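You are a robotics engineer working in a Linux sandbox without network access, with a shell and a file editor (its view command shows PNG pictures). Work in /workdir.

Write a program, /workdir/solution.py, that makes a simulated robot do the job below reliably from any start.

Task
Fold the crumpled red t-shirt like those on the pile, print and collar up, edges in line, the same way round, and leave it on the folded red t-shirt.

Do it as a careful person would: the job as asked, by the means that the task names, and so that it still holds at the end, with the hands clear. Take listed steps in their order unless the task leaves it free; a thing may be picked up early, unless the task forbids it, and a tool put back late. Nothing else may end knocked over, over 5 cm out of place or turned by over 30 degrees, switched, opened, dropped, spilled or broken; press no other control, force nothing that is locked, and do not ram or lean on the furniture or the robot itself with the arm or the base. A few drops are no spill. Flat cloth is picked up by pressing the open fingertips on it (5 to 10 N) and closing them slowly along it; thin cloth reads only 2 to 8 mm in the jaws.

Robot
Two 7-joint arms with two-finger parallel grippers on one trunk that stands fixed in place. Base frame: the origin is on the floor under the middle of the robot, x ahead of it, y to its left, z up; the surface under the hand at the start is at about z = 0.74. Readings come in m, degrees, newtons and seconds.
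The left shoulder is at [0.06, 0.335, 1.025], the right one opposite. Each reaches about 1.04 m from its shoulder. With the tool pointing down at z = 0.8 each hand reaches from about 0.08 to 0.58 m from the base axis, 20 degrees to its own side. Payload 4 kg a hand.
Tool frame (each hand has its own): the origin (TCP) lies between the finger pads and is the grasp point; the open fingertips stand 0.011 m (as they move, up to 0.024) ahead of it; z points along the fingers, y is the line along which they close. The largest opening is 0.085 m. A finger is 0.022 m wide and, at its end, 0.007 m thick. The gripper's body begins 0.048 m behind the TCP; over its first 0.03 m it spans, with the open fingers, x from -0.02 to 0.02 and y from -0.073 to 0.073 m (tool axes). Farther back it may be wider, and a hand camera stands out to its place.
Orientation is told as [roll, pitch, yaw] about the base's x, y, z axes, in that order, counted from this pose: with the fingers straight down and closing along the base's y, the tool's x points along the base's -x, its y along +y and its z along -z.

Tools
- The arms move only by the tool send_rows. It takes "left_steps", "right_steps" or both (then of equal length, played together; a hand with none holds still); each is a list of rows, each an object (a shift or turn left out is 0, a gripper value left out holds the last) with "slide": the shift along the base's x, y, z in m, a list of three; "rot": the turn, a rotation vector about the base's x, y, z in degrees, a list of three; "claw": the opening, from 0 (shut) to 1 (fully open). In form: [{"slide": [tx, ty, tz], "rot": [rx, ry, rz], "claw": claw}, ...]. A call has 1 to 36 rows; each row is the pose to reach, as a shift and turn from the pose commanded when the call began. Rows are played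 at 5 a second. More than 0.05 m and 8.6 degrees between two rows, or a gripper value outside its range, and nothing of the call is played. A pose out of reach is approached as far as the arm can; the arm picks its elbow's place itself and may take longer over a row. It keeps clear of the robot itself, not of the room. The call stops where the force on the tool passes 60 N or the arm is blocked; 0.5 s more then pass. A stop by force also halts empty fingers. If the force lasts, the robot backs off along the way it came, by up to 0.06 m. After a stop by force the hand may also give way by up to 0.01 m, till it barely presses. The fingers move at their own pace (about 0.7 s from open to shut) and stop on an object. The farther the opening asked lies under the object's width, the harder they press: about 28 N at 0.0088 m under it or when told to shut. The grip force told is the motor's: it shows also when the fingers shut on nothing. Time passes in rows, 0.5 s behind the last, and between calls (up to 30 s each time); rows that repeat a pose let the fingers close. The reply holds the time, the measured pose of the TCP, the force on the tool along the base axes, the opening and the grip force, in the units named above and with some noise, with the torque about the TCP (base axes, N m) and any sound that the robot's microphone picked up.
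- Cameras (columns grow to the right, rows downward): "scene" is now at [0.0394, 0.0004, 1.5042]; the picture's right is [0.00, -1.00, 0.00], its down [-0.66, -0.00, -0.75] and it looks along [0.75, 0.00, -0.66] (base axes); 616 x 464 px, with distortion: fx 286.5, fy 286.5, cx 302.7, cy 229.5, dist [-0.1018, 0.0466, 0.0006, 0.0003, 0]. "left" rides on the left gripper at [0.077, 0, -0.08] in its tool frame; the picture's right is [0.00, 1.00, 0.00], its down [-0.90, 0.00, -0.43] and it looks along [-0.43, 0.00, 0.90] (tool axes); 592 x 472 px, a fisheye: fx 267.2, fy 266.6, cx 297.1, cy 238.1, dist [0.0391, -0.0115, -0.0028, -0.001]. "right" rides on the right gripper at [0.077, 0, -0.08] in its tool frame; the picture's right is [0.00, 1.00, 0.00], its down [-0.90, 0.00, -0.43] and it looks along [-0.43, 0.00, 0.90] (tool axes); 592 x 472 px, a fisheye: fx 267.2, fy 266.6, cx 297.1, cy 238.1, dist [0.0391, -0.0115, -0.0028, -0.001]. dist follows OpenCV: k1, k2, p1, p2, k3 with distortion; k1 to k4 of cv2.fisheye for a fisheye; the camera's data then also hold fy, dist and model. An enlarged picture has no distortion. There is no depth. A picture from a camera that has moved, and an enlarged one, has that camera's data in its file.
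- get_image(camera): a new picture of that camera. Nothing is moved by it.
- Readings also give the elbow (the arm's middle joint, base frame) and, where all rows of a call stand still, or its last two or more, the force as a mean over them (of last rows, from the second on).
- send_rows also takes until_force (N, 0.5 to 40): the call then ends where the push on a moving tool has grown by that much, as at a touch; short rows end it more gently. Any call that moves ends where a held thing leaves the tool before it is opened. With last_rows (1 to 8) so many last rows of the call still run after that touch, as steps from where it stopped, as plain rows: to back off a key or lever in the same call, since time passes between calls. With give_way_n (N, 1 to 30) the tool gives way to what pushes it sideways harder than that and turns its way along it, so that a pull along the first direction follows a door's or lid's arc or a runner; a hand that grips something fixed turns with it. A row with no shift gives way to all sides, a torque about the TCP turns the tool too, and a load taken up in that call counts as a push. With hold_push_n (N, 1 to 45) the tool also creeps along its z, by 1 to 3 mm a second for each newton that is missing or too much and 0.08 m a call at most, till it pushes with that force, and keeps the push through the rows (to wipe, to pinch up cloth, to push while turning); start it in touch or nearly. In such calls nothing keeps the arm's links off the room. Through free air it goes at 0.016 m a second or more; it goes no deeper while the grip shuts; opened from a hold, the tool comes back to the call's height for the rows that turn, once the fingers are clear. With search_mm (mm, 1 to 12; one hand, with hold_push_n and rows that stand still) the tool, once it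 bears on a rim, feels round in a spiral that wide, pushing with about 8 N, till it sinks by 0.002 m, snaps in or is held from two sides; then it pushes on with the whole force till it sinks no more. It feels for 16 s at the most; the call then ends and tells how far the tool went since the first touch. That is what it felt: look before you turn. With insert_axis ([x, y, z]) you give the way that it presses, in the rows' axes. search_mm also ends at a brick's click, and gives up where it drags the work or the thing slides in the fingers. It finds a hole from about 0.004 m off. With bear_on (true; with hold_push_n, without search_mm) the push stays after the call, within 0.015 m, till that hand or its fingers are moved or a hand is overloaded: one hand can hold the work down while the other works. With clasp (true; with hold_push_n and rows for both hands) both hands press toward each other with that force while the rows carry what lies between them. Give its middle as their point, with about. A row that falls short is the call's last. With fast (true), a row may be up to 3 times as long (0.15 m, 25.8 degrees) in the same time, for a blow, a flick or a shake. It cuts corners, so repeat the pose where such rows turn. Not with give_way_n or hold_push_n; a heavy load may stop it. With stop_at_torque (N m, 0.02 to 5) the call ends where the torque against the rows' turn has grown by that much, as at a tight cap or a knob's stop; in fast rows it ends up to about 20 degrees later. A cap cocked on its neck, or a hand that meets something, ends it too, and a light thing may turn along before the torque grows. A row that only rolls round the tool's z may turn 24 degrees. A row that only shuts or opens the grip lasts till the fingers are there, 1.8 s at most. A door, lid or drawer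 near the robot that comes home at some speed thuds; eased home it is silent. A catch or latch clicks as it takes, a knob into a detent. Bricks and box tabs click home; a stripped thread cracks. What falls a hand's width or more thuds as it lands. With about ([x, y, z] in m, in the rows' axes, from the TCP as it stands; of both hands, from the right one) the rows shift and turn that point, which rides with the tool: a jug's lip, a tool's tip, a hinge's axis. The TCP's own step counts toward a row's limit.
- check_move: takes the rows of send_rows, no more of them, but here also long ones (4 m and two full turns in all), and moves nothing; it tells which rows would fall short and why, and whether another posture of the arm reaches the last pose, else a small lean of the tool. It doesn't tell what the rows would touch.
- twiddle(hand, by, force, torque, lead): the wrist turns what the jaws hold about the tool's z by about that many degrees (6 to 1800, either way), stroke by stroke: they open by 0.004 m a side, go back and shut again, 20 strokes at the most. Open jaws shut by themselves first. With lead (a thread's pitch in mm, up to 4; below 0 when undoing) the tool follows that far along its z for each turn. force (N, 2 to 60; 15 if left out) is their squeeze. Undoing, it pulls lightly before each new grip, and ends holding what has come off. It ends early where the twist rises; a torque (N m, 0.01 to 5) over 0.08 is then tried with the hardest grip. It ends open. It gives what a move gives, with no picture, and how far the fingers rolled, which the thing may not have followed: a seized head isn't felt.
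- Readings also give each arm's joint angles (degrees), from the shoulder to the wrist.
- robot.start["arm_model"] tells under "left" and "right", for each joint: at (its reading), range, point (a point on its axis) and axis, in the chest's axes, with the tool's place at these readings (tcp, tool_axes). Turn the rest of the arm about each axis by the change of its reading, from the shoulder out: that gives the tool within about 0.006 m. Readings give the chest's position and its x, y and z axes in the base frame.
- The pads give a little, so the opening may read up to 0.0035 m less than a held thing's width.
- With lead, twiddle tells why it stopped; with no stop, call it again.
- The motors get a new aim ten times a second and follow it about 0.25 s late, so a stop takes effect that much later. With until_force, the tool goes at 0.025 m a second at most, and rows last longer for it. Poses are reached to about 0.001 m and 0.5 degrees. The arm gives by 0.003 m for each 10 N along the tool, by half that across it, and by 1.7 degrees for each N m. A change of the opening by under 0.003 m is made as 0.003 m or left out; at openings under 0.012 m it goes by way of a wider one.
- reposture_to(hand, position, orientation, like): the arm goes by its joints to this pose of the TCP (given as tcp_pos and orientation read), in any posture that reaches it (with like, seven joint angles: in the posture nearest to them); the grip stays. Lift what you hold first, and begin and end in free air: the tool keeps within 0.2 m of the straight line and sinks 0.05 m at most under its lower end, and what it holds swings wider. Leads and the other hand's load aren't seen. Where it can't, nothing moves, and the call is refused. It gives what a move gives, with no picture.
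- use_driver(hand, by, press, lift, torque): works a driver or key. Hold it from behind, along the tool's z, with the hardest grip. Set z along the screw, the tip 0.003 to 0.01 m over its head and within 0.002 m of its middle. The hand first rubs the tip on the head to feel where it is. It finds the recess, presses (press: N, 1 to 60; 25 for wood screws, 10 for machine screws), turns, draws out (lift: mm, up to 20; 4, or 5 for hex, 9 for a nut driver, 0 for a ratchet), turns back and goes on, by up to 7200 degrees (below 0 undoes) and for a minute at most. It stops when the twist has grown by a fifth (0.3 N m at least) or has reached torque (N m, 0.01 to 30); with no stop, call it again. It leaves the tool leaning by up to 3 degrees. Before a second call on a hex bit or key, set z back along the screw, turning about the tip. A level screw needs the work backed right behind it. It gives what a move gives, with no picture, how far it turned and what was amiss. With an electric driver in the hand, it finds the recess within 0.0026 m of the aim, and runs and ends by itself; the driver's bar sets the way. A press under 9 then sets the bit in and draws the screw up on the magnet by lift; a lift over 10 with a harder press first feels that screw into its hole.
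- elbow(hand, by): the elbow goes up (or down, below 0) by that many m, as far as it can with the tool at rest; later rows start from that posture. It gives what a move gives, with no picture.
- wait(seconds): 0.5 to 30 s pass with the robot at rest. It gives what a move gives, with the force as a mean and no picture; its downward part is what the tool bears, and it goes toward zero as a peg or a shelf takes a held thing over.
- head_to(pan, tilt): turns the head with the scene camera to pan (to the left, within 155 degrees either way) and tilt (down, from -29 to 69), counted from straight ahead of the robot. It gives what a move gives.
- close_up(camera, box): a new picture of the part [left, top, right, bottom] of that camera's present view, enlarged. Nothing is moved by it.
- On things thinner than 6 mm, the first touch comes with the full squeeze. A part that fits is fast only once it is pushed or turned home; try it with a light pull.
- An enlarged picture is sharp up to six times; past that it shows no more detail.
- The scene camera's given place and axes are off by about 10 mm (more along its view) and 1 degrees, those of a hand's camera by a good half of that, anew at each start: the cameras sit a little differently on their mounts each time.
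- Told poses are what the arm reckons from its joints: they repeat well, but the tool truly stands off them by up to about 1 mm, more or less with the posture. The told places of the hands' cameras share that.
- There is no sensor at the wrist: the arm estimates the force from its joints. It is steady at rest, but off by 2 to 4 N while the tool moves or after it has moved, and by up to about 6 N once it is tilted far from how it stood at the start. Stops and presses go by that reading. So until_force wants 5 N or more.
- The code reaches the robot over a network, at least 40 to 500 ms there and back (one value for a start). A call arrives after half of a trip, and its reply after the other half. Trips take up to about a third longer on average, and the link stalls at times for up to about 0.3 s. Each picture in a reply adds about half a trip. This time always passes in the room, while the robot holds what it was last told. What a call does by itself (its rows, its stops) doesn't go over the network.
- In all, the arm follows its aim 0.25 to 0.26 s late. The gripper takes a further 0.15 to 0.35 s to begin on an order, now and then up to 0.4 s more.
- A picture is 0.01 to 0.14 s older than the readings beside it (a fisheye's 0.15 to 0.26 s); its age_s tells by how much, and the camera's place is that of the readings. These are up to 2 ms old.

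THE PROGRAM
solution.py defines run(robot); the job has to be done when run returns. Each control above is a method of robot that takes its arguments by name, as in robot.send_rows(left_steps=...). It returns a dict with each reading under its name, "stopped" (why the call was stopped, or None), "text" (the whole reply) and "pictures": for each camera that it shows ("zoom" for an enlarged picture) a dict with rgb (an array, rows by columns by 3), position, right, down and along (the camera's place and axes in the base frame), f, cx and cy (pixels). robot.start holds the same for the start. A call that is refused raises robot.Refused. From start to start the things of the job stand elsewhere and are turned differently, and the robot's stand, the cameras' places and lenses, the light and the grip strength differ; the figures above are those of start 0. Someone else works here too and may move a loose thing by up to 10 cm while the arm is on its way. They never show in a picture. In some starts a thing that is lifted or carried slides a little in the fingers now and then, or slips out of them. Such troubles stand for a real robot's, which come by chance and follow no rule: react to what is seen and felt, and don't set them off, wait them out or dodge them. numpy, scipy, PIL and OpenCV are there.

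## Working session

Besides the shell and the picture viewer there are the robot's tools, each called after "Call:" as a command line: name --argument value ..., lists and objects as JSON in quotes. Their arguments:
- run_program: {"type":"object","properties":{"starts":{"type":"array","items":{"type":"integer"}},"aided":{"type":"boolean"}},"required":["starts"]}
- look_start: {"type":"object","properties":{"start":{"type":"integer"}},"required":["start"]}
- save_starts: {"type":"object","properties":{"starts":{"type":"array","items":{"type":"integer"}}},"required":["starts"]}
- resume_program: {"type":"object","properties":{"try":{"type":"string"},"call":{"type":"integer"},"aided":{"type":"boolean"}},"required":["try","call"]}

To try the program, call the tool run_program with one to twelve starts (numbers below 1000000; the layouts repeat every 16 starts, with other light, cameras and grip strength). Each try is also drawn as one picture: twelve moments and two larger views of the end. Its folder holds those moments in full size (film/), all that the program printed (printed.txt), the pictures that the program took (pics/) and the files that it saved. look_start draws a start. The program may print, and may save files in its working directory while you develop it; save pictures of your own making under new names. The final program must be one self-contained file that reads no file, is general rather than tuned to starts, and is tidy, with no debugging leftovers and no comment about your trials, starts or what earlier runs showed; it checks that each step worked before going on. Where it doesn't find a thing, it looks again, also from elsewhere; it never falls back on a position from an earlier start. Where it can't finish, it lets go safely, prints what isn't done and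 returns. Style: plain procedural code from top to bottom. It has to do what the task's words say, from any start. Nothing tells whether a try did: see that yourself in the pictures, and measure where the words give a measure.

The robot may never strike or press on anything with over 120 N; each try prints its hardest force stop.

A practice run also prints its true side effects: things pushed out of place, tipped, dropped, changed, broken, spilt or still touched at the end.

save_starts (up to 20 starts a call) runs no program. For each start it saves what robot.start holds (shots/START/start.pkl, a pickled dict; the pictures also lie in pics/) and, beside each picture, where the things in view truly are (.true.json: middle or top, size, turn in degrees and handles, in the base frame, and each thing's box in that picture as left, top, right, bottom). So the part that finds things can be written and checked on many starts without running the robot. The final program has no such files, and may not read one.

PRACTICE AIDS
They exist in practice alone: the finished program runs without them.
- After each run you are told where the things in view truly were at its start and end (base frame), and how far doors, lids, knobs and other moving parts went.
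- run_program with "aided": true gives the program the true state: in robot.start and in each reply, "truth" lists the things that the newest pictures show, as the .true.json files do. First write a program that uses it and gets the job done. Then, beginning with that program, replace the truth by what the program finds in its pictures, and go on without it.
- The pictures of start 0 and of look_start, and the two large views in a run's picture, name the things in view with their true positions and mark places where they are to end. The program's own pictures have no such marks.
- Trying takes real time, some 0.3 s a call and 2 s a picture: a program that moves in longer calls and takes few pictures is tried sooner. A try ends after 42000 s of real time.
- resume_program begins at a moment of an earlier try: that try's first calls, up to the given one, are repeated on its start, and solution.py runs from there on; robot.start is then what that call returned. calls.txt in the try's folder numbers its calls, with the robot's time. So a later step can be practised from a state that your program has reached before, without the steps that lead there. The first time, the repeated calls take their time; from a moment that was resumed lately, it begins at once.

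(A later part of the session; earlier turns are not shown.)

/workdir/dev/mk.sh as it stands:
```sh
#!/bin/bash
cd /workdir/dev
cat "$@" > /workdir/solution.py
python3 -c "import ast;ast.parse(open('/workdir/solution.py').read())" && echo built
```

View /tmp/m.png

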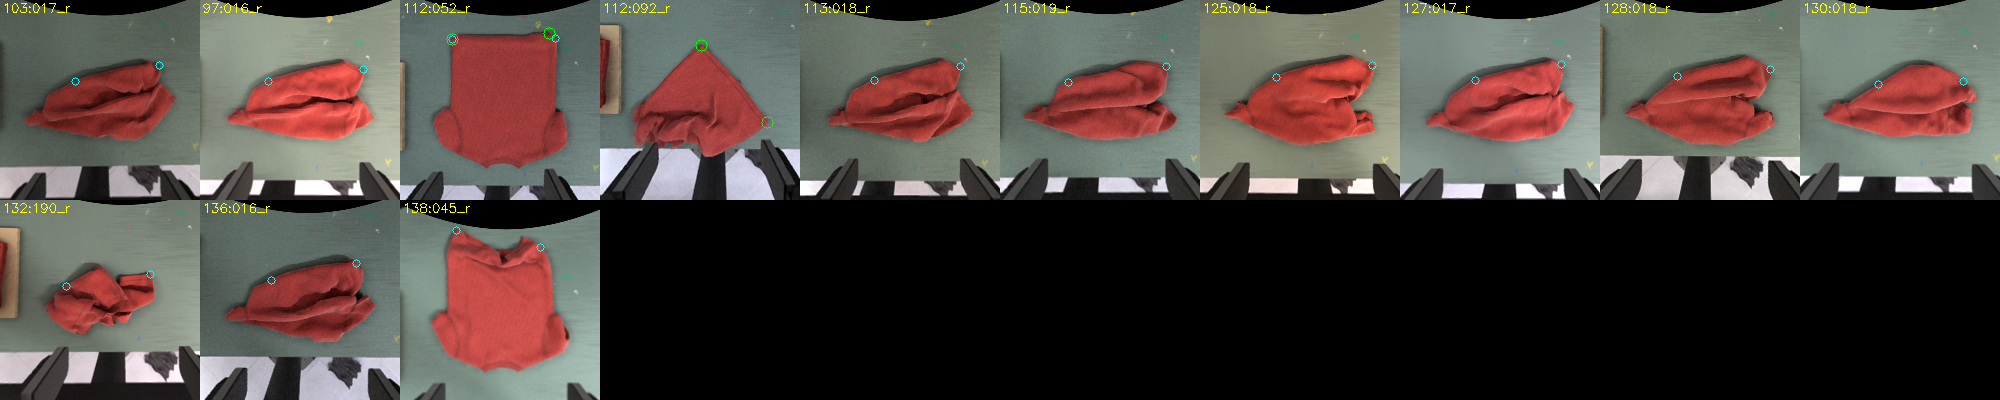

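```bash
cd /workdir/src; wc -l *.py; cat mk.sh; cat a_geo.py b_arm.py
```

```text
  158 a_geo.py
  162 b_arm.py
  148 c_see.py
   70 d_grip.py
  392 e_job.py
    2 v.py
   11 x_d.py
   11 x_e.py
   13 x_survey.py
  115 z_dev.py
 1082 total
#!/bin/bash
cd /workdir/src
cat a_geo.py b_arm.py c_see.py "$@" > /workdir/solution.py
python3 -c "import ast;ast.parse(open('/workdir/solution.py').read())" && echo built
"""Shake out the crumpled t-shirt, fold it like those on the pile and lay it on top of them."""
import cv2
import numpy as np
from scipy.optimize import least_squares
from scipy.spatial import cKDTree
from scipy.spatial.transform import Rotation

TABLE = 0.74                        # heights below are counted from the table top
FINGER = 0.0245                     # from the TCP to the tips of the shut fingers
SIDE = {'left': 1, 'right': -1}
OTHER = {'left': 'right', 'right': 'left'}

LENGTH = 0.44                       # of the flat shirt, from the points of the collar to the hem
WIDTH = 0.314                       # of its body
PILE_RADIUS = 0.16                  # a circle this large takes in the pile

STATE = {}                          # the robot, its last reply, the poses last sent, the cameras' corrections


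class Trouble(Exception):
    """A step did not come out as it should."""


class Missed(Trouble):
    """The fingers caught no cloth; it still lies where it lay."""


def need(condition, complaint):
    if not condition:
        raise Trouble(complaint)


# ---------------------------------------------------------------- plane geometry

def unit(v):
    return np.asarray(v, float) / max(np.linalg.norm(v), 1e-9)


def heading(v):
    return np.degrees(np.arctan2(v[1], v[0]))


def toward(angle):
    return np.array([np.cos(np.radians(angle)), np.sin(np.radians(angle))])


def left_of(v):
    return np.array([-v[1], v[0]])


def wrap(angle, near=0.0, period=360.0):
    return near + (angle - near + period / 2) % period - period / 2


def area_of(shape):
    return cv2.contourArea(shape.astype(np.float32))


def middle_of(shape):
    m = cv2.moments(shape.astype(np.float32))
    return np.array([m['m10'], m['m01']]) / m['m00']


def evenly(shape, step=0.002):
    """A closed outline with its points at equal steps."""
    loop = np.vstack([shape, shape[:1]])
    s = np.r_[0, np.cumsum(np.linalg.norm(np.diff(loop, axis=0), axis=1))]
    t = np.arange(0, s[-1], step)
    return np.c_[np.interp(t, s, loop[:, 0]), np.interp(t, s, loop[:, 1])]


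def gaps(points, shape):
    """Signed distances of points from a closed outline."""
    t = np.roll(shape, -3, 0) - np.roll(shape, 3, 0)
    n = np.c_[t[:, 1], -t[:, 0]] / np.maximum(np.linalg.norm(t, axis=1), 1e-9)[:, None]
    d, k = cKDTree(shape).query(points)
    along = ((points - shape[k]) * n[k]).sum(1)
    return np.where(d < 0.004, along, np.sign(along) * d)


def edge_from(shape, start, way, band=0.008):
    """The point where the outline ends, going from `start` along `way`."""
    d = shape - start
    near = np.abs(d @ left_of(way)) < band
    need(near.any(), 'there is no edge of cloth where one should be')
    return start + way * (d[near] @ way).max()


def way_out(shape, k, reach=0.03):
    """The way out of the cloth at point k of an even outline."""
    n = int(reach / 0.002)
    return unit(unit(shape[k] - shape[k - n]) + unit(shape[k] - shape[(k + n) % len(shape)]))


def farthest(shape, way):
    return shape[(shape @ way).argmax()]


def lobes_of(shape):
    """Tip and way out of each lobe of an outline; those that stick out far and are broad come first."""
    middle = middle_of(shape)
    r = np.linalg.norm(shape - middle, axis=1)
    mask = cv2.fillPoly(np.zeros((800, 800), np.uint8), [((shape - middle) * 1000 + 400).round().astype(np.int32)], 1)
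    core = np.argwhere(cv2.distanceTransform(mask, cv2.DIST_L2, 5) > 20)[:, ::-1] / 1000 - 0.4

    def bulk(k):
        near = np.linalg.norm(core + middle - shape[k], axis=1) < 0.045
        return min(r[k] - 0.02, np.linalg.norm(core[near], axis=1).max(initial=r[k] - 0.06))
    peaks = [k for k in range(len(r)) if r[k] == np.roll(r, 20 - k)[:41].max()]
    return [(shape[k], way_out(shape, k)) for k in sorted(peaks, key=lambda k: -bulk(k))]


def hem_of(shape):
    """The two corners of a hem that faces away from the robot (the left one first), or None: a straight edge between two square sides."""
    best, least = None, 0.035
    for angle in range(-60, 61, 5):
        band = shape[shape @ toward(angle) > (shape @ toward(angle)).max() - 0.06]
        a, b = farthest(band, toward(angle + 45)), farthest(band, toward(angle - 45))
        across = unit(a - b)
        out = -left_of(across)
        if 0.26 < np.linalg.norm(a - b) < 0.345 and abs(wrap(heading(out) - angle)) < 5 and np.ptp(shape @ out) > 0.2:
            bends = [1.5 * (edge_from(shape, p, out) - p) @ out for p in np.linspace(a, b, 7)[1:-1]]
            flares = [(edge_from(shape, c - out * d, s * across) - c) @ across for c, s in ((a, 1), (b, -1)) for d in (0.05, 0.1, 0.14)]
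            if np.abs(bends + flares).max() < least:
                best, least = (a, b), np.abs(bends + flares).max()
    return best


def collar_of(shape):
    """The two points of a collar that faces the robot (the left one first), or None."""
    corners = np.sort(cv2.convexHull(shape.astype(np.float32), returnPoints=False)[:, 0])
    middle = (shape[:, 1].min() + shape[:, 1].max()) / 2
    best, deepest = None, 0.006
    for i, j in zip(corners, np.roll(corners, -1)):
        a, b = sorted((shape[i], shape[j]), key=lambda p: -p[1])
        inward = -left_of(unit(a - b))
        depth = ((np.roll(shape, -i, 0)[:(j - i) % len(shape) + 1] - a) @ inward).max()
        foremost = min(a[0], b[0]) < shape[:, 0].min() + 0.01 and b[1] - 0.035 < middle < a[1] + 0.035
        if foremost and 0.075 < np.linalg.norm(a - b) < 0.135 and inward[0] > 0.93 and deepest < depth < 0.04:
            best, deepest = (a, b), depth
    return best


def frame_of(shape, neck):
    """The middle of the collar (`neck` where it does not show), the way from the hem to it, and the way to the robot's left."""
    neck = np.mean(collar_of(shape) or [neck], 0)
    foot = np.mean([edge_from(shape, neck + (0.36, 0), toward(a)) for a in (90, -90)], 0)
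    return neck, unit(neck - foot), -left_of(unit(neck - foot))


def midline_of(shape, neck):
    """As frame_of, but midway between the two long edges of the folded strip."""
    neck, up, across = frame_of(shape, neck)
    top, foot = (np.mean([edge_from(shape, neck - up * d, s * across) for d in depths for s in (1, -1)], 0) for depths in ((0.05, 0.1), (0.32, 0.36)))
    up = unit(top - foot)
    return top + up * ((neck - top) @ up), up, -left_of(up)


# ---------------------------------------------------------------- arms

def pose(xy, z, yaw, lean=(0.0, 0.0), claw=np.nan):
    """Place and height of the fingertips, heading of the camera's side, lean of the fingers, opening."""
    return np.array([xy[0], xy[1], z, yaw, lean[0], lean[1], claw], float)


def shifted(p, dxy=(0, 0), dz=0.0, claw=np.nan, lean=None, yaw=None):
    return pose(p[:2] + dxy, p[2] + dz, p[3] if yaw is None else yaw, p[4:6] if lean is None else lean, claw)


def placed(p, xy, z, claw=np.nan, lean=None, yaw=None):
    return shifted(p, np.array(xy) - p[:2], z - p[2], claw, lean, yaw)


def inward(hand, amount):
    return np.array([0.0, -SIDE[hand] * amount])


def parked(hand):
    return pose((0.46, 0.45 * SIDE[hand]), 0.28, 0.0, claw=0.42)


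def tool_axis(lean):
    a = np.radians(np.hypot(*lean))
    return np.r_[np.sin(a) * unit(lean), -np.cos(a)]


def tcp_of(p):
    return p[:3] + [0, 0, TABLE] - FINGER * tool_axis(p[4:6])


def rotation_of(p):
    return Rotation.from_rotvec([p[5], -p[4], 0], degrees=True) * Rotation.from_euler('z', p[3] + 180, degrees=True)


def measured(hand, near):
    """The pose that the last reply tells, with the heading taken nearest to `near`."""
    R = Rotation.from_euler('xyz', STATE['reply'][hand + '_orientation'], degrees=True)
    z = R.apply([0, 0, -1])
    lean = unit(z[:2]) * np.degrees(np.arctan2(np.hypot(z[0], z[1]), -z[2]))
    upright = Rotation.from_rotvec([lean[1], -lean[0], 0], degrees=True).inv() * R
    tip = np.array(STATE['reply'][hand + '_tcp_pos']) + FINGER * z
    return pose(tip, tip[2] - TABLE, wrap(upright.as_euler('xyz', degrees=True)[2] - 180, near), lean)


def shoulder(hand):
    return np.array([0.06, 0.335 * SIDE[hand], 1.025 - TABLE])


def azimuth(hand, xy):
    return heading(np.array(xy[:2]) - shoulder(hand)[:2])


def reachable(hand, xyz, lean):
    """Whether the wrist is within the arm's span, and need not bend too far."""
    z = tool_axis(lean)
    arm = np.array(xyz[:3]) - 0.334 * z - shoulder(hand)
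    d = np.linalg.norm(arm)
    if not 0.30 < d < 0.70:
        return False
    bend = np.arccos((d * d + 0.314 ** 2 - 0.421 ** 2) / (2 * d * 0.314))
    return np.degrees(np.arccos(z @ arm / d) - bend) < 100


def within_reach(hand, p):
    """The same pose, leaned no more than the arm needs."""
    out = toward(azimuth(hand, p))
    for a in sorted(range(-50, 81), key=abs):
        if reachable(hand, p, p[4:6] + out * a):
            return np.r_[p[:4], p[4:6] + out * a, p[6]]
    return p


def row_to(begin, p):
    row = {'slide': (tcp_of(p) - tcp_of(begin)).tolist(), 'rot': (rotation_of(p) * rotation_of(begin).inv()).as_rotvec(degrees=True).tolist()}
    return row if np.isnan(p[6]) else dict(row, claw=float(np.clip(p[6], 0, 1)))


def play(paths, **options):
    """Send the poses as rows; tells whether all of them were played."""
    for first in range(0, max(len(p) for p in paths.values()), 36):
        part = {hand: path[first:first + 36] for hand, path in paths.items()}
        rows = {hand + '_steps': [row_to(STATE[hand], p) for p in path] for hand, path in part.items()}
        try:
            reply = STATE['reply'] = STATE['robot'].send_rows(**rows, **options)
        except STATE['robot'].Refused:
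            return False
        if reply['stopped'] or 'out of reach' in reply['text']:
            STATE.update({hand: measured(hand, STATE[hand][3]) for hand in part})
            return False
        STATE.update({hand: shifted(path[-1]) for hand, path in part.items()})
    return True


def between(hand, p, q, n):
    """n poses from p to q, each leaned as far as the arm needs."""
    return [within_reach(hand, np.r_[p[:6] + (q - p)[:6] * i / n, q[6]]) for i in range(1, n + 1)]


def move(ways, step=0.045, hold=0, **options):
    """Take each hand through its list of poses, in step with the other one."""
    step, turn = (0.11, 21.0) if options.get('fast') else (step, 8.0)
    paths = {hand: [STATE[hand]] for hand in ways}
    for k in range(max(len(w) for w in ways.values())):
        goal = {hand: within_reach(hand, w[min(k, len(w) - 1)]) for hand, w in ways.items()}
        for n in range(1, 80):
            legs = {hand: between(hand, paths[hand][-1], p, n) for hand, p in goal.items()}
            rows = np.vstack([np.diff(paths[hand][-1:] + leg, axis=0) for hand, leg in legs.items()])
            if np.linalg.norm(rows[:, :3], axis=1).max() <= step and np.linalg.norm(rows[:, 3:6], axis=1).max() <= turn:
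                break
        for hand, leg in legs.items():
            paths[hand] += leg
    return play({hand: path[1:] + path[-1:] * hold for hand, path in paths.items()}, **options)


def both(*pairs):
    return {hand: [pair[hand] for pair in pairs] for hand in SIDE}


def raise_elbow(hand):
    """Bring an arm that has wound itself up back to the plain posture, elbow on top; the tool keeps its pose."""
    p, q = STATE[hand], STATE['reply'][hand + '_joint angles']
    if q[1] < 0 or not -75 < q[2] < 45:
        like = [-SIDE[hand] * azimuth(hand, p), abs(q[1]), 0.0, q[3], 0.0, abs(q[5]), SIDE[hand] * (azimuth(hand, p) - p[3])]
        try:
            STATE['reply'] = STATE['robot'].reposture_to(hand=hand, position=tcp_of(p).tolist(), like=np.array(like).tolist(),
                                                         orientation=rotation_of(p).as_euler('xyz', degrees=True).tolist())
            STATE[hand] = measured(hand, p[3])
        except STATE['robot'].Refused:
            pass


def make_room(hands):
    """Park the hands that are not among these."""
    idle = [hand for hand in SIDE if hand not in hands and np.linalg.norm((STATE[hand] - parked(hand))[:3]) > 0.02]
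    if idle:
        move({hand: [parked(hand)] for hand in idle}, fast=True)
    for hand in idle:
        raise_elbow(hand)


def picture(camera):
    return corrected(STATE['robot'].get_image(camera=camera)['pictures'][camera], STATE['fix'].get(camera, np.zeros(6)))


def view(hand, xy, yaw=0.0, z=0.28):
    """A picture from a hand that points at xy; the other hand makes room."""
    out = toward(azimuth(hand, xy))
    for lean in range(45):
        p = pose(xy - out * z * np.tan(np.radians(lean)), z, yaw, out * lean, 1.0)
        if reachable(hand, p, p[4:6]):
            break
    else:
        p = pose(xy, z, yaw, claw=1.0)
    move({hand: [p], OTHER[hand]: [parked(OTHER[hand])]}, fast=True, hold=1)
    pic = picture(hand)
    for arm in SIDE:
        raise_elbow(arm)
    return pic
```

```bash
cd /workdir/src; cat c_see.py d_grip.py
```

```text
# ---------------------------------------------------------------- pictures

def corrected(pic, fix):
    """The picture with its camera shifted and turned on its mount."""
    axes = np.array([pic['right'], pic['down'], pic['along']], float)
    right, down, along = Rotation.from_rotvec(fix[3:]).as_matrix() @ axes
    return dict(pic, right=right, down=down, along=along, position=np.array(pic['position']) + fix[:3] @ axes)


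def lens_of(pic):
    K = np.array([[pic['f'], 0, pic['cx']], [0, pic.get('fy', pic['f']), pic['cy']], [0, 0, 1]], float)
    return K, np.array(pic.get('dist', np.zeros(4)), float)


def on_plane(pic, pixels, z):
    """Where the rays through these pixels meet the level z."""
    undistort = cv2.fisheye.undistortPoints if pic.get('model') == 'fisheye' else cv2.undistortPoints
    n = undistort(np.asarray(pixels, float).reshape(-1, 1, 2), *lens_of(pic)).reshape(-1, 2)
    d = n[:, :1] * pic['right'] + n[:, 1:] * pic['down'] + pic['along']
    return pic['position'][:2] + d[:, :2] * ((TABLE + z - pic['position'][2]) / np.minimum(d[:, 2], -0.05))[:, None]


def colours_at(pic, places, z):
    """The colours that a hand camera sees at these places on the level z."""
    d = np.c_[places.reshape(-1, 2), np.full(places.size // 2, TABLE + z)] - pic['position']
    n = np.c_[d @ pic['right'], d @ pic['down']] / np.maximum(d @ pic['along'], 1e-3)[:, None]
    pixels = cv2.fisheye.distortPoints(n[:, None], *lens_of(pic)).reshape(places.shape).astype(np.float32)
    return cv2.remap(pic['rgb'].astype(np.float32), pixels[..., 0], pixels[..., 1], cv2.INTER_LINEAR)


def grid(middle, way, length, width, step=0.002):
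    a, b = np.meshgrid(np.arange(-length / 2, length / 2, step), np.arange(-width / 2, width / 2, step), indexing='ij')
    return middle + a[..., None] * way + b[..., None] * left_of(way)


def redness(rgb):
    rgb = cv2.GaussianBlur(rgb.astype(np.float32), (0, 0), 0.9)
    return rgb[..., 0] / (rgb[..., 1] + rgb[..., 2] + 4)


def red_contours(pic):
    """Pixel outlines of the red things in a picture."""
    r = cv2.resize(redness(pic['rgb']), None, fx=2, fy=2, interpolation=cv2.INTER_LINEAR)
    if (r > 1.05).sum() < 400:
        return []
    level = np.median(r[r > 1.05])
    mask = cv2.morphologyEx((r > 0.72 * level).astype(np.uint8), cv2.MORPH_OPEN, np.ones((3, 3)))
    found = []
    for c in cv2.findContours(mask, cv2.RETR_EXTERNAL, cv2.CHAIN_APPROX_NONE)[0]:
        if cv2.contourArea(c) > 600:
            inside = cv2.drawContours(np.zeros_like(mask), [c], 0, 1, -1) & mask
            if np.median(r[inside > 0]) > 0.88 * level:
                found.append(c[:, 0] / 2.0 - 0.25)
    return found


def without_pile(pic):
    """The picture with the pile painted over, so that a shirt that touches it keeps an outline of its own."""
    rows, columns = np.nonzero(redness(pic['rgb']) > 0.7)
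    rgb = pic['rgb'].copy()
    for z in (0.0, 0.055) if len(rows) else ():
        near = np.linalg.norm(on_plane(pic, np.c_[columns, rows], z) - STATE['pile'], axis=1) < PILE_RADIUS
        rgb[rows[near], columns[near]] = 60
    return dict(pic, rgb=rgb)


def contour_near(pic, xy, z, within=0.25):
    """The pixel outline of the piece of red cloth nearest to xy."""
    best = None
    for c in red_contours(pic):
        shape = on_plane(pic, c, z)
        if area_of(shape) > 0.012 and np.linalg.norm(middle_of(shape) - xy) < within:
            best, within = c, np.linalg.norm(middle_of(shape) - xy)
    need(best is not None, 'the shirt is not where it was looked for')
    return best


def print_in(pic, contour):
    """The pixels of white print within a pixel outline, and the share of it that they take."""
    inside = cv2.fillPoly(np.zeros(pic['rgb'].shape[:2], np.uint8), [contour.round().astype(np.int32)], 1)
    inside = cv2.erode(inside, np.ones((5, 5))) > 0
    green = pic['rgb'][..., 1].astype(float)
    white = inside & (green > np.median(pic['rgb'][..., 0][inside]) * 0.95)
    return np.argwhere(white)[:, ::-1], white.sum() / max(inside.sum(), 1)


def hull_of(contour):
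    return evenly(cv2.convexHull(contour.astype(np.float32))[:, 0].astype(float), 1.0)


def box_around(shape, near=0.0):
    """Middle, long way (the one nearest to the heading `near`), length and width of the tightest rectangle."""
    middle, _, angle = cv2.minAreaRect(shape.astype(np.float32))
    way = toward(wrap(angle, near, 90))
    return np.array(middle), way, np.ptp(shape @ way), np.ptp(shape @ left_of(way))


def shirts_in(pic):
    """(likeness to a pile, middle) for each piece of red cloth on the table, the most pile-like first."""
    found = []
    for c in red_contours(pic):
        shape = on_plane(pic, hull_of(c), 0.03)
        x, y = middle_of(shape)
        if 0.015 < area_of(shape) < 0.25 and 0.2 < x < 1.0 and abs(y) < 0.8:
            _, _, length, width = box_around(shape)
            printed = min(print_in(pic, hull_of(c))[1], 0.1)
            found.append((area_of(shape) / (length * width) + 2 * printed - max(0, length * width - 0.06) * 3, np.array([x, y])))
    return sorted(found, key=lambda f: -f[0])


def table_edge(pic, xy):
    """The x of the table's near edge: the first line across where the colour changes, coming from xy; or None."""
    places = grid(np.array([xy[0] - 0.25, xy[1]]), toward(180), 0.5, 0.4)
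    rgb = cv2.GaussianBlur(colours_at(pic, places, 0.0), (0, 0), 1.0)
    tone = np.log(rgb + 8)
    hue = tone - tone.mean(2, keepdims=True)
    step = np.abs(tone[6:] - tone[:-6]).mean(2) + 3 * np.abs(hue[6:] - hue[:-6]).mean(2)
    red = cv2.dilate((redness(rgb) > 0.85).astype(np.uint8), np.ones((15, 5)))[3:-3] > 0
    strength = np.percentile(np.where(red, 0, step), 35, axis=1)
    if strength.max() <= 0.2:
        return None
    first = np.argmax(strength > 0.2)
    return places[3 + first + strength[first:first + 6].argmax(), 0, 0]


def mount_error(pics, xy):
    """The camera's error on its mount that makes several views of flat cloth agree."""
    contours = [contour_near(p, xy, 0.003) for p in pics]
    spread = np.r_[[0.005] * 3, [0.008] * 3]

    def misfit(f, scale):
        shapes = [on_plane(corrected(p, f * spread), c, 0.003) for p, c in zip(pics, contours)]
        d = np.concatenate([gaps(shapes[i - 1][::8], shapes[i]) for i in range(len(pics))]) / scale
        return np.r_[0.5 * np.sign(d) * np.sqrt(np.log1p(d * d)), f]
    f = np.zeros(6)
    for scale in (0.006, 0.0015):
        f = least_squares(misfit, f, args=(scale,), max_nfev=15).x
    return f * spread


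def height_of(pics, middle):
    """The level at which two views of a printed top agree."""
    def likeness(z):
        a, b = (colours_at(p, grid(middle, toward(0), 0.16, 0.14), z)[..., 1].ravel() for p in pics)
        return np.corrcoef(a, b)[0, 1]
    return max(np.arange(0.01, 0.16, 0.001), key=likeness)


# ---------------------------------------------------------------- pinching cloth

def grip(hand, xy, closing, lean=0.0, slack=0, camera=None, z=0.001):
    """A pinch pose with both fingertips level, closing within `slack` of the heading `closing`.

    `lean` keeps the wrist over on the hand's own side; `camera` is the side wanted for the camera."""
    best = None
    for turn in range(-slack, slack + 1, 5):
        across = toward(closing + turn + 90)
        for a in range(-64, 65, 2):
            cost = (turn / 30) ** 2 + (a / 45) ** 2 + (max(0, lean + SIDE[hand] * across[1] * a) / 6) ** 2
            if (best is None or cost < best[0]) and all(reachable(hand, np.r_[xy, z + up], across * a) for up in (0, 0.05)):
                best = cost, closing + turn + 90, across * a
    need(best is not None, 'the cloth is out of reach')
    yaw = wrap(best[1], azimuth(hand, xy) if camera is None else camera, 180)
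    if toward(yaw) @ best[2] < -31:
        yaw += 180
    return pose(xy, z + 0.011 * np.sin(np.radians(np.hypot(*best[2]))), wrap(yaw, azimuth(hand, xy)), best[2])


def jaw_line(p, way):
    """The line along which the fingers close, pointing to the side of `way`."""
    return toward(wrap(p[3] + 90, heading(way), 180))


def opened(p, claw, dz=0.0):
    """The pose at this opening; open fingers are shorter, so the hand goes in a little."""
    q = shifted(p, dz=dz, claw=claw)
    q[:3] += tool_axis(p[4:6]) * (FINGER - np.interp(claw, [0, 0.3, 0.6, 1.0], [FINGER, 0.024, 0.0205, 0.011]))
    return q


def holds(hand, least=0.0008):
    return least < STATE['reply'][hand + '_gripper_width'] < 0.018


def pinch(grips, claw, outs=(), least=0.0008):
    """Set the open fingertips on the cloth and close them along it.

    With `outs`, the inner finger stands still while the outer one sweeps the edge up to it."""
    def stage(hand, share, dz):
        aside = jaw_line(grips[hand], outs[hand]) * claw * share * 0.0425 if hand in outs else (0, 0)
        return opened(shifted(grips[hand], aside), claw * share, dz)
    ways = {hand: [shifted(stage(hand, 1, 0.14), inward(hand, -0.04 * (len(grips) - 1)), claw=claw), stage(hand, 1, 0.08)] for hand in grips}
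    make_room(grips)
    need(move(ways, fast=True) or move(ways), 'the hand did not get over the cloth')
    steps = ((1, 0.04), (1, 0.012), (1, 0.002), (0.85, -0.001), (0.55, 0), (0.25, -0.0005), (0, -0.001), (0, 0), (0, 0.001), (0, 0.002))
    need(move({hand: [stage(hand, *s) for s in steps] for hand in grips}), 'the hand did not get down on the cloth')
    if not all(holds(hand, least) for hand in grips):
        move({hand: letting_go(STATE[hand], outs[hand] * 0.02 if hand in outs else (0, 0), claw) for hand in grips})
        raise Missed('the fingers missed the cloth')


def letting_go(p, sweep, claw=0.35):
    """Poses that open the jaws, comb the cloth flat along `sweep` and rise."""
    steps = ((0.02, 0), (0.06, 0), (0.12, 0), (0.3, 0), (0.6, 0), (1.0, 0.002), (1.15, 0.02), (1.15, 0.055), (1.15, 0.09))
    return [shifted(p, np.array(sweep) * share, dz + 0.0003 * i, claw if dz < 0.05 else 0.6) for i, (share, dz) in enumerate(steps)]


def carry_out(ways, sweeps, claw=0.35, step=0.045):
    """Take held cloth through the poses, and let it go at the last one."""
    need(move({hand: w + letting_go(w[-1], sweeps[hand], claw) for hand, w in ways.items()}, step), 'the cloth did not go the whole way')


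def arc(p, to, height, z, lean, yaw, n):
    """Poses from p over to `to` on half an ellipse."""
    return [placed(p, p[:2] + (to - p[:2]) * (1 - np.cos(np.pi * f)) / 2, p[2] + (z - p[2]) * f + height * np.sin(np.pi * f),
                   lean=p[4:6] + (lean - p[4:6]) * f, yaw=p[3] + (yaw - p[3]) * f) for f in np.linspace(0, 1, n + 1)[1:]]
```

```bash
cd /workdir/src; cat e_job.py
```

```text
# ---------------------------------------------------------------- finding things

V = dict(lift=0.46, span=0.45, tipbite=0.016, hemhalf=0.079, hemlong=0.003, slhalf=dict(right=0.088, left=0.09), slat=0.15, arc=0.3, cornerbite=0.027,
         cuffbite=0.02, cuffz=0.012, cuffz2=0.018, cuffcomb=0.03, front=0.216, hemz=0.026, hembite=0.03, press=0.0, shake=0)


def note(*a):
    pass


def find_shirts():
    """Rough places of the pile and of the loose shirt, from the head's camera."""
    make_room([])
    for pan, tilt in ((0, 48), (30, 48), (-30, 48), (0, 32), (0, 62)):
        STATE['robot'].head_to(pan=pan, tilt=tilt)
        pic = picture('scene')
        found = shirts_in(pic)
        if len(found) > 1 and 'pile' in STATE:
            found.sort(key=lambda f: np.linalg.norm(f[1] - STATE['pile']))
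        if len(found) > 1 and found[0][0] > 0.95:
            STATE['pile'] = found[0][1]
        loose = shirts_in(without_pile(pic)) if 'pile' in STATE else []
        if loose:
            STATE['shirt'] = loose[0][1]
            return
    raise Trouble('the pile and the loose shirt are not both to be seen')


def look(z=0.005):
    """The loose shirt's outline and the share of print within it, seen from over its middle."""
    for _ in range(4):
        aim = STATE['shirt']
        pic = without_pile(view('right', aim + (0.02, 0)))
        try:
            contour = contour_near(pic, aim, z)
        except Trouble:
            find_shirts()
            continue
        shape = evenly(on_plane(pic, contour, z))
        STATE['shirt'] = (shape.min(0) + shape.max(0)) / 2
        if np.all(np.abs(STATE['shirt'] - aim) < 0.27 - np.minimum(np.ptp(shape, axis=0) / 2, 0.235)):
            return shape, print_in(pic, contour)[1]
    raise Trouble('the shirt is not to be seen whole')


def calibrate(hand):
    """Find how a hand's camera sits on its mount, from three views of the shirt."""
    STATE['fix'].pop(hand, None)
    views = (((0, 0), -80 * SIDE[hand]), ((0.02, -0.08 * SIDE[hand]), 0), ((0.02, 0.08 * SIDE[hand]), 0))
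    STATE['fix'][hand] = mount_error([view(hand, STATE['shirt'] + d, yaw) for d, yaw in views], STATE['shirt'])
    note('fix', hand, STATE['fix'][hand] * 1000)


def choose_place():
    """Where the collar is to lie while the shirt is folded: on the table, in reach, and clear of the pile."""
    for aside in (0.0, 0.1, 0.2):
        xy = STATE['shirt'] + (-0.03, aside)
        edge = table_edge(view('right', xy), xy + (0.06, 0.15))
        if edge is not None:
            STATE['place'] = np.array([max(edge + 0.015, 0.35), min(STATE['pile'][1] - 0.425, max(0, STATE['shirt'][1] + 0.2))])
            note('edge', edge, 'place', STATE['place'])
            return
    raise Trouble("the table's edge is not to be seen")


def pile_from_above():
    """A picture of the pile, its pixel outline, and the height of its top."""
    for _ in range(3):
        pic = view('left', STATE['pile'] - (0.04, 0))
        hull = hull_of(contour_near(pic, STATE['pile'], 0.055))
        aim, STATE['pile'] = STATE['pile'], box_around(on_plane(pic, hull, 0.055))[0]
        if np.linalg.norm(STATE['pile'] - aim) < 0.03:
            break
    return pic, hull, height_of([pic, view('left', STATE['pile'] - (0.03, 0.15))], STATE['pile'])


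def measure_pile():
    """Middle, way to the collar, length, width and height of the pile."""
    pic, hull, height = pile_from_above()
    middle, way, length, width = box_around(on_plane(pic, hull, height - 0.006))
    if length < width:
        way, length, width = left_of(way), width, length
    pixels, printed = print_in(pic, hull)
    need(printed > 0.05 and length < 0.27, 'the pile is not to be seen clearly')
    print_at = on_plane(pic, pixels, height).mean(0)
    note('pile', middle, heading(way), length, width, height, (middle - print_at) @ way, printed)
    return middle, way * np.sign((middle - print_at) @ way), length, width, height


# ---------------------------------------------------------------- from the heap to lying flat

def tip_grip(hand, tip, out, deeper):
    return grip(hand, tip - out * (V['tipbite'] + deeper), heading(out) + 90, slack=20)


def trail(hand, side, yaw, shake=False):
    """Let the shirt hang from one hand and lay it down in a line, the held end to that side."""
    way = toward(100 * side)
    end = STATE['place'] + (max(0.11, 0.45 - STATE['place'][0]), 0.21 * side - 0.02)
    STATE['shirt'] = end - way * 0.22
    p = STATE[hand]
    need(move({hand: [placed(p, p[:2], max(p[2], 0.18)), pose(end - way * 0.38, V['lift'], (p[3] + 2 * yaw) / 3)]}, hold=1), 'the shirt slipped')
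    if shake:
        need(move({hand: [shifted(STATE[hand], dz=dz) for dz in (0.07, -0.03, -0.03) * 3 + (0,)]}, fast=True, hold=2), 'the shirt slipped')
    carry_out({hand: [pose(end - way * 0.38, 0.39, yaw), pose(end - way * 0.17, 0.13, yaw), pose(end, 0.008, yaw)]}, {hand: way * 0.015})


def draw_out(tip, out, deeper, shake=False):
    """Lift the shirt by one tip and trail it to the left, so that the tip farthest from it comes to lie on the right."""
    hand = 'right' if tip[1] < 0.1 else 'left'
    g = tip_grip(hand, tip, out, deeper)
    pinch({hand: g}, 0.5, least=0.0016)
    trail(hand, 1, wrap(g[3] + wrap(100 - heading(out)), 20 if hand == 'right' else -20), shake)


def ends_of(shape):
    """The tips at the left and the right end of the shirt, each with the way out of it."""
    k = (shape @ toward(-112)).argmax()
    a, b = farthest(shape, toward(100)), shape[k]
    return {'left': (a, unit(a - b)), 'right': (b, unit(unit(b - a) + way_out(shape, k)))}


def sleeves_of(shape):
    """The tips of the sleeves after a sleeve and a corner of the hem were spread: the free one lies farthest away."""
    k = shape[:, 0].argmax()
    near_it = shape[shape[:, 0] > shape[k, 0] - 0.05]
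    hand = 'right' if near_it[:, 1].mean() > shape[k, 1] else 'left'
    return dict(ends_of(shape), **{hand: (shape[k], way_out(shape, k))})


def abreast(dx, z, half, lean):
    """Poses for both hands, dx beyond the collar's place and `half` to either side of it, closing along x."""
    return {hand: pose(STATE['place'] + (dx, s * half), z, wrap(90, STATE[hand][3], 180), inward(hand, lean)) for hand, s in SIDE.items()}


def spread(tips, deeper):
    """Hang the shirt between two tips and trail it down toward the robot; between the sleeves, this lays the hem out."""
    note('tips', tips['left'][0], tips['right'][0], np.linalg.norm(tips['left'][0] - tips['right'][0]))
    need(tips['left'][0][1] - tips['right'][0][1] > 0.16, 'the tips are too near each other for two hands')
    pinch({hand: tip_grip(hand, *tips[hand], deeper) for hand in SIDE}, 0.45, least=0.0016)
    STATE['shirt'] = STATE['place'] + (0.2, 0)
    half = V['span'] / 2 - deeper
    lift = {hand: shifted(STATE[hand], dz=0.15) for hand in SIDE}
    need(move(both(lift, abreast(0.22, 0.39, half, 15), abreast(0.39, 0.37, half, 10)), hold=2), 'the shirt slipped')
    lay = [abreast(dx, z, half, lean) for dx, z, lean in ((0.35, 0.29, 10), (0.15, 0.11, 5), (0.035, 0.008, 0))]
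    carry_out(both(*lay), {hand: inward(hand, -0.025) for hand in SIDE})


def hang(corners, deeper):
    """Hang the shirt from the corners of its hem, so that all folds drop out, and trail it down away from the robot."""
    note('hem', *corners)
    across = unit(corners[0] - corners[1])
    out, bite = -left_of(across), 0.02 + deeper
    grips = {hand: grip(hand, c - s * across * 0.015 - out * bite, heading(out), slack=45, camera=90) for (hand, s), c in zip(SIDE.items(), corners)}
    pinch(grips, (bite + 0.011) / 0.085, dict.fromkeys(SIDE, out), 0.0016)
    STATE['shirt'] = STATE['place'] + (LENGTH / 2, 0)
    lift = {hand: shifted(g, (-0.04, 0), 0.12) for hand, g in grips.items()}
    need(move(both(lift, abreast(0.15, 0.44, 0.141, 20), abreast(-0.05, 0.47, 0.141, 20)), hold=3), 'the shirt slipped')
    lay = [abreast(dx, z, 0.141, lean) for dx, z, lean in ((-0.015, 0.43, 20), (0.1, 0.345, 20), (0.3, 0.13, 15), (0.39, 0.035, 15), (LENGTH - bite, 0.007, 15))]
    carry_out(both(*lay), dict.fromkeys(SIDE, (0.022, 0)))


def lies_flat(shape, slack):
    """Whether the collar shows, the body is square and of full size but for a curled hem, and the sleeves stand out from it."""
    if collar_of(shape) is None:
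        return False
    neck, up, across = frame_of(shape, None)
    lengths = [(neck - edge_from(shape, neck + across * a, -up)) @ up for a in (0.125, 0, -0.125)]
    widths = [(edge_from(shape, neck - up * d, across) - edge_from(shape, neck - up * d, -across)) @ across for d in (0.25, 0.3, min(lengths) - 0.035)]
    sleeves = [((shape - neck) @ (s * across)).max() for s in (1, -1)]
    note('flat', neck, heading(up), np.array(lengths), np.array(widths), np.array(sleeves), 'area', area_of(shape))
    return min(min(lengths) - (LENGTH - 0.05), 0.025 - np.ptp(lengths), min(widths) - 0.29, min(sleeves) - 0.17) > -slack


def put_down():
    """Lay down whatever the hands still hold, and let go; tells whether the shirt was left drawn out in a line."""
    high = [hand for hand in SIDE if holds(hand) and STATE[hand][2] > 0.05]
    for hand in SIDE:
        if hand not in high and STATE[hand][2] < 0.09:
            move({hand: letting_go(STATE[hand], (0, 0))})
    try:
        if len(high) == 1:
            make_room(high)
            trail(high[0], SIDE[high[0]], STATE[high[0]][3])
        elif high:
            shift = STATE['place'] + (0.2, 0) - (STATE['left'][:2] + STATE['right'][:2]) / 2
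            ways = {hand: [placed(p, p[:2] + shift + (dx, 0), z) for dx, z in ((0.1, max(p[2], 0.3)), (-0.1, 0.01))] for hand, p in ((h, STATE[h]) for h in SIDE)}
            carry_out(ways, dict.fromkeys(SIDE, (0, 0)))
    except Trouble:
        move({hand: letting_go(STATE[hand], (0, 0)) for hand in high})
        return False
    return len(high) == 1


def lay_flat():
    """Bring the shirt to lie flat and print down, with its collar toward the robot."""
    steps, misses = [], 0
    for _ in range(30):
        shape, printed = look(0.008)
        last = steps[-1] if steps else None
        at_pile = np.linalg.norm(shape - STATE['pile'], axis=1).min() < PILE_RADIUS + 0.005
        wide = np.ptp(shape[:, 1]) > 0.37 and not at_pile
        print_up = last == 'hang' and printed > 0.02
        hem = None if at_pile or print_up else hem_of(shape)
        deeper = 0.005 * (misses % 3)
        note('state', steps, 'wide', wide, 'hem', hem is not None, 'collar', collar_of(shape) is not None, 'print', printed, 'at pile', at_pile)
        try:
            if hem and last == 'hang' and lies_flat(shape, 0.009 * (steps.count('hang') - 1)):
                return shape
            if hem and 'right' not in STATE['fix']:
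                calibrate('right')
            elif hem and steps.count('hang') < 3:
                hang(hem, deeper)
                steps.append('hang')
            elif wide and last in ('draw', 'spread') and steps.count('spread') < 3:
                spread(ends_of(shape) if last == 'draw' else sleeves_of(shape), deeper)
                steps.append('spread')
            else:
                lobes = lobes_of(shape)
                if last or at_pile:
                    way = toward(-100 if at_pile or print_up else {'draw': -100, 'spread': 0, 'hang': 100}[last])
                    lobes.sort(key=lambda lobe: -lobe[0] @ way)
                draw_out(*lobes[0], deeper, V['shake'] and last == 'draw')
                steps = ['draw']
            misses = 0
        except Missed:
            misses += 1
        except Trouble as trouble:
            print('trying again:', trouble)
            steps = ['draw'] if put_down() else []
    raise Trouble('the shirt would not lie flat')


# ---------------------------------------------------------------- folding

def flip(hand, edge, out, bite, to, after, z, comb):
    """Pinch an edge that points `out`, turn it over, and lay it down at `to`, pointing along `after`."""
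    g = grip(hand, edge - out * bite, heading(out), slack=20, camera=0)
    pinch({hand: g}, (bite + 0.008) / 0.085, {hand: out})
    to = to - after * bite
    way = arc(g, to, V['arc'] * np.linalg.norm(to - g[:2]) + 0.01, z, np.zeros(2), g[3] + wrap(heading(-after) - heading(out)), 6)
    if not move({hand: way + letting_go(way[-1], after * comb, 0.3)}):
        move({hand: letting_go(STATE[hand], (0, 0))})


def fold_sleeve(hand, shape, neck, up, side, deeper):
    """Turn a sleeve over onto the back; tells whether it lay there already."""
    edge = edge_from(shape, neck - up * V['slat'], side)
    aside = (edge - neck) @ side
    note('flip sleeve', hand, aside)
    if aside > 0.115:
        flip(hand, edge, side, V['cuffbite'] + deeper, edge - side * 2 * (aside - V['slhalf'][hand]), -side, V['cuffz'] if hand == 'right' else V['cuffz2'], V['cuffcomb'])
    return aside <= 0.115


def fold_corner(hand, shape, neck, up, side, deeper):
    """Turn a corner of the hem over to the middle of the hem; tells whether it lay there already."""
    lower = (neck - shape) @ up > 0.3
    k = np.where(lower, shape @ (side - 0.3 * up), -np.inf).argmax()
    aside = ((shape[lower] - neck) @ side).max()
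    note('flip corner', hand, (shape[k] - neck) @ np.c_[-up, side], wrap(heading(way_out(shape, k)) - heading(side)))
    if aside > 0.11:
        to = edge_from(shape, neck, -up) + side * (2 * V['hemhalf'] - WIDTH / 2) - up * V['hemlong']
        flip(hand, shape[k], way_out(shape, k), V['cornerbite'] + deeper, to, unit(-side - up * 0.7), 0.008, 0.025)
    return aside <= 0.11


def fold_sides(neck):
    """Fold in one side after the other; gives the outline of the strip and the middle of its collar."""
    shape = look()[0]
    for hand in ('right', 'left'):
        neck = np.mean(collar_of(shape) or [neck], 0)
        up = unit(neck - edge_from(shape, neck + (0.36, 0), toward(90)) + (0, WIDTH / 2))
        for fold in (fold_sleeve, fold_corner):
            for attempt in range(4):
                try:
                    if fold(hand, shape, neck, up, -SIDE[hand] * left_of(up), 0.004 * attempt):
                        break
                except Missed:
                    pass
                shape = look()[0]
                neck = np.mean(collar_of(shape) or [neck], 0)
            else:
                raise Trouble('a side of the shirt does not stay folded')
    return shape, neck


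def fold_hem(shape, neck):
    """Lay the hem over to the collar; gives the outline of the packet."""
    for attempt in range(3):
        neck, up, across = midline_of(shape, neck)
        note('strip', neck, heading(up), np.array([[(edge_from(shape, neck - up * a, s * across) - neck) @ across for s in (1, -1)] for a in (0.04, 0.1, 0.2, 0.3, 0.37)]))
        bite = V['hembite'] + 0.005 * attempt
        grips, ways = {}, {}
        for hand, s in SIDE.items():
            ends = [(neck - edge_from(shape, neck + s * across * aside, -up, 0.003)) @ up for aside in (0.053, 0.061, 0.068)]
            held = neck + s * across * 0.057 - up * (max(min(ends), max(ends) - 0.012) - bite)
            g = grips[hand] = grip(hand, held, heading(up), lean=22, slack=60, camera=90, z=0.001 - V['press'])
            to = held + up * (2 * ((neck - held) @ up - V['front']) - 0.015)
            ways[hand] = arc(g, to, 0.11, V['hemz'], inward(hand, 28), wrap(heading(across), g[3], 180), 10)
        try:
            pinch(grips, (bite + 0.018) / 0.085, dict.fromkeys(SIDE, -up), 0.0018 - 0.0004 * attempt)
            if move({hand: way[:3] for hand, way in ways.items()}) and all(holds(hand) for hand in SIDE):
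                carry_out({hand: way[3:] for hand, way in ways.items()}, dict.fromkeys(SIDE, up * 0.02))
                STATE['shirt'] = neck - up * 0.11
            else:
                carry_out({hand: [way[0], shifted(grips[hand], dz=0.008)] for hand, way in ways.items()}, dict.fromkeys(SIDE, -up * 0.02))
        except Missed:
            pass
        shape = look(0.012)[0]
        if np.ptp(shape @ up) < 0.26:
            return shape
    raise Trouble('the hem does not stay folded')


def deliver(pile, way, height):
    """Lift the packet by its fold and trail it onto the pile, which turns it print up."""
    leans = {'left': 12, 'right': 28}
    for attempt in range(4):
        shape = look(0.012)[0]
        middle, up, length, width = box_around(shape, 180)
        note('packet', middle, heading(up), area_of(shape) / (length * width), length, width)
        bite = 0.011 + 0.003 * attempt
        held = {hand: edge_from(shape, middle - s * left_of(up) * 0.062, -up) + up * bite for hand, s in SIDE.items()}
        grips = {hand: grip(hand, xy, heading(up), leans[hand], 30, 90) for hand, xy in held.items()}
        try:
            pinch(grips, (bite + 0.0125) / 0.0425, least=0.0058 - 0.001 * attempt)
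            break
        except Missed:
            need(attempt < 3, 'the fingers get no hold on the folded shirt')

    def over(ahead, z):
        return {hand: placed(g, pile + way * (ahead + 0.021 + (held[hand] - middle) @ up) + SIDE[hand] * left_of(way) * 0.062, height + z,
                             yaw=g[3] + wrap(heading(way) - heading(-up))) for hand, g in grips.items()}
    lift = [{hand: shifted(g, up * a, z) for hand, g in grips.items()} for a, z in ((0.01, 0.04), (0.07, 0.14), (0.16, 0.22), (0.17, height + 0.25))]
    need(move(both(*lift, over(0.21, 0.25)), hold=2) and all(holds(hand) for hand in SIDE), 'the shirt slipped')
    carry_out(both(over(0.21, 0.195), over(0.1, 0.11), over(0.02, 0.035), over(0, 0.014)), dict.fromkeys(SIDE, -way * 0.03), 0.4, 0.03)


def faults_on_pile(pile, way, length, width, height):
    """What is amiss with the shirt as it lies on the pile."""
    pic, hull, top = pile_from_above()
    STATE['pile'] = pile
    shape = on_plane(pic, hull, height + 0.018) - pile
    beyond = [(shape @ w).max() - size / 2 for w, size in ((way, length), (-way, length), (left_of(way), width), (-left_of(way), width))]
    pixels, printed = print_in(pic, hull)
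    print_at = on_plane(pic, pixels, top).mean(0) - pile if printed > 0.12 else None
    note('final', np.array(beyond), 'print', printed, print_at if print_at is None else print_at @ np.c_[way, left_of(way)], 'thick', top - height)
    checks = {'the shirt is not on the pile': top > height + 0.008,
              "its edges are not in line with the pile's": max(beyond) < 0.022,
              'its print is not up and in the middle': print_at is not None and abs(print_at @ left_of(way)) < 0.025}
    return [fault for fault, passed in checks.items() if not passed]


def take_back(pile, way, height):
    """Lift whatever lies loose on the pile, and draw it out on the table."""
    for ahead in (0.07, -0.07, 0.0):
        g = grip('left', pile + way * ahead, heading(way) + 90, slack=45, z=height + 0.003)
        try:
            pinch({'left': g}, 0.6, least=0.0016)
            trail('left', 1, -20)
            return
        except Missed:
            pass


def run(robot):
    STATE.clear()
    STATE.update(robot=robot, reply=robot.start, fix={})
    for hand, s in SIDE.items():
        STATE[hand] = measured(hand, azimuth(hand, robot.start[hand + '_tcp_pos']) - s * robot.start[hand + '_joint angles'][6])
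    for attempts_left in (2, 1, 0):
        try:
            find_shirts()
            if 'place' not in STATE:
                choose_place()
            neck = np.mean(collar_of(lay_flat()), 0)
            calibrate('left')
            calibrate('right')
            fold_hem(*fold_sides(neck))
            pile, way, length, width, height = measure_pile()
            deliver(pile, way, height)
            faults = faults_on_pile(pile, way, length, width, height) + ['test'] * (V.get('redo', 0) and attempts_left == 2)
            if not faults or not attempts_left:
                break
            print('trying again:', '; '.join(faults))
            take_back(pile, way, height)
        except Trouble as trouble:
            faults = [str(trouble)]
            put_down()
    make_room([])
    print('not done: ' + '; '.join(faults) if faults else 'the shirt lies folded on the pile')
```

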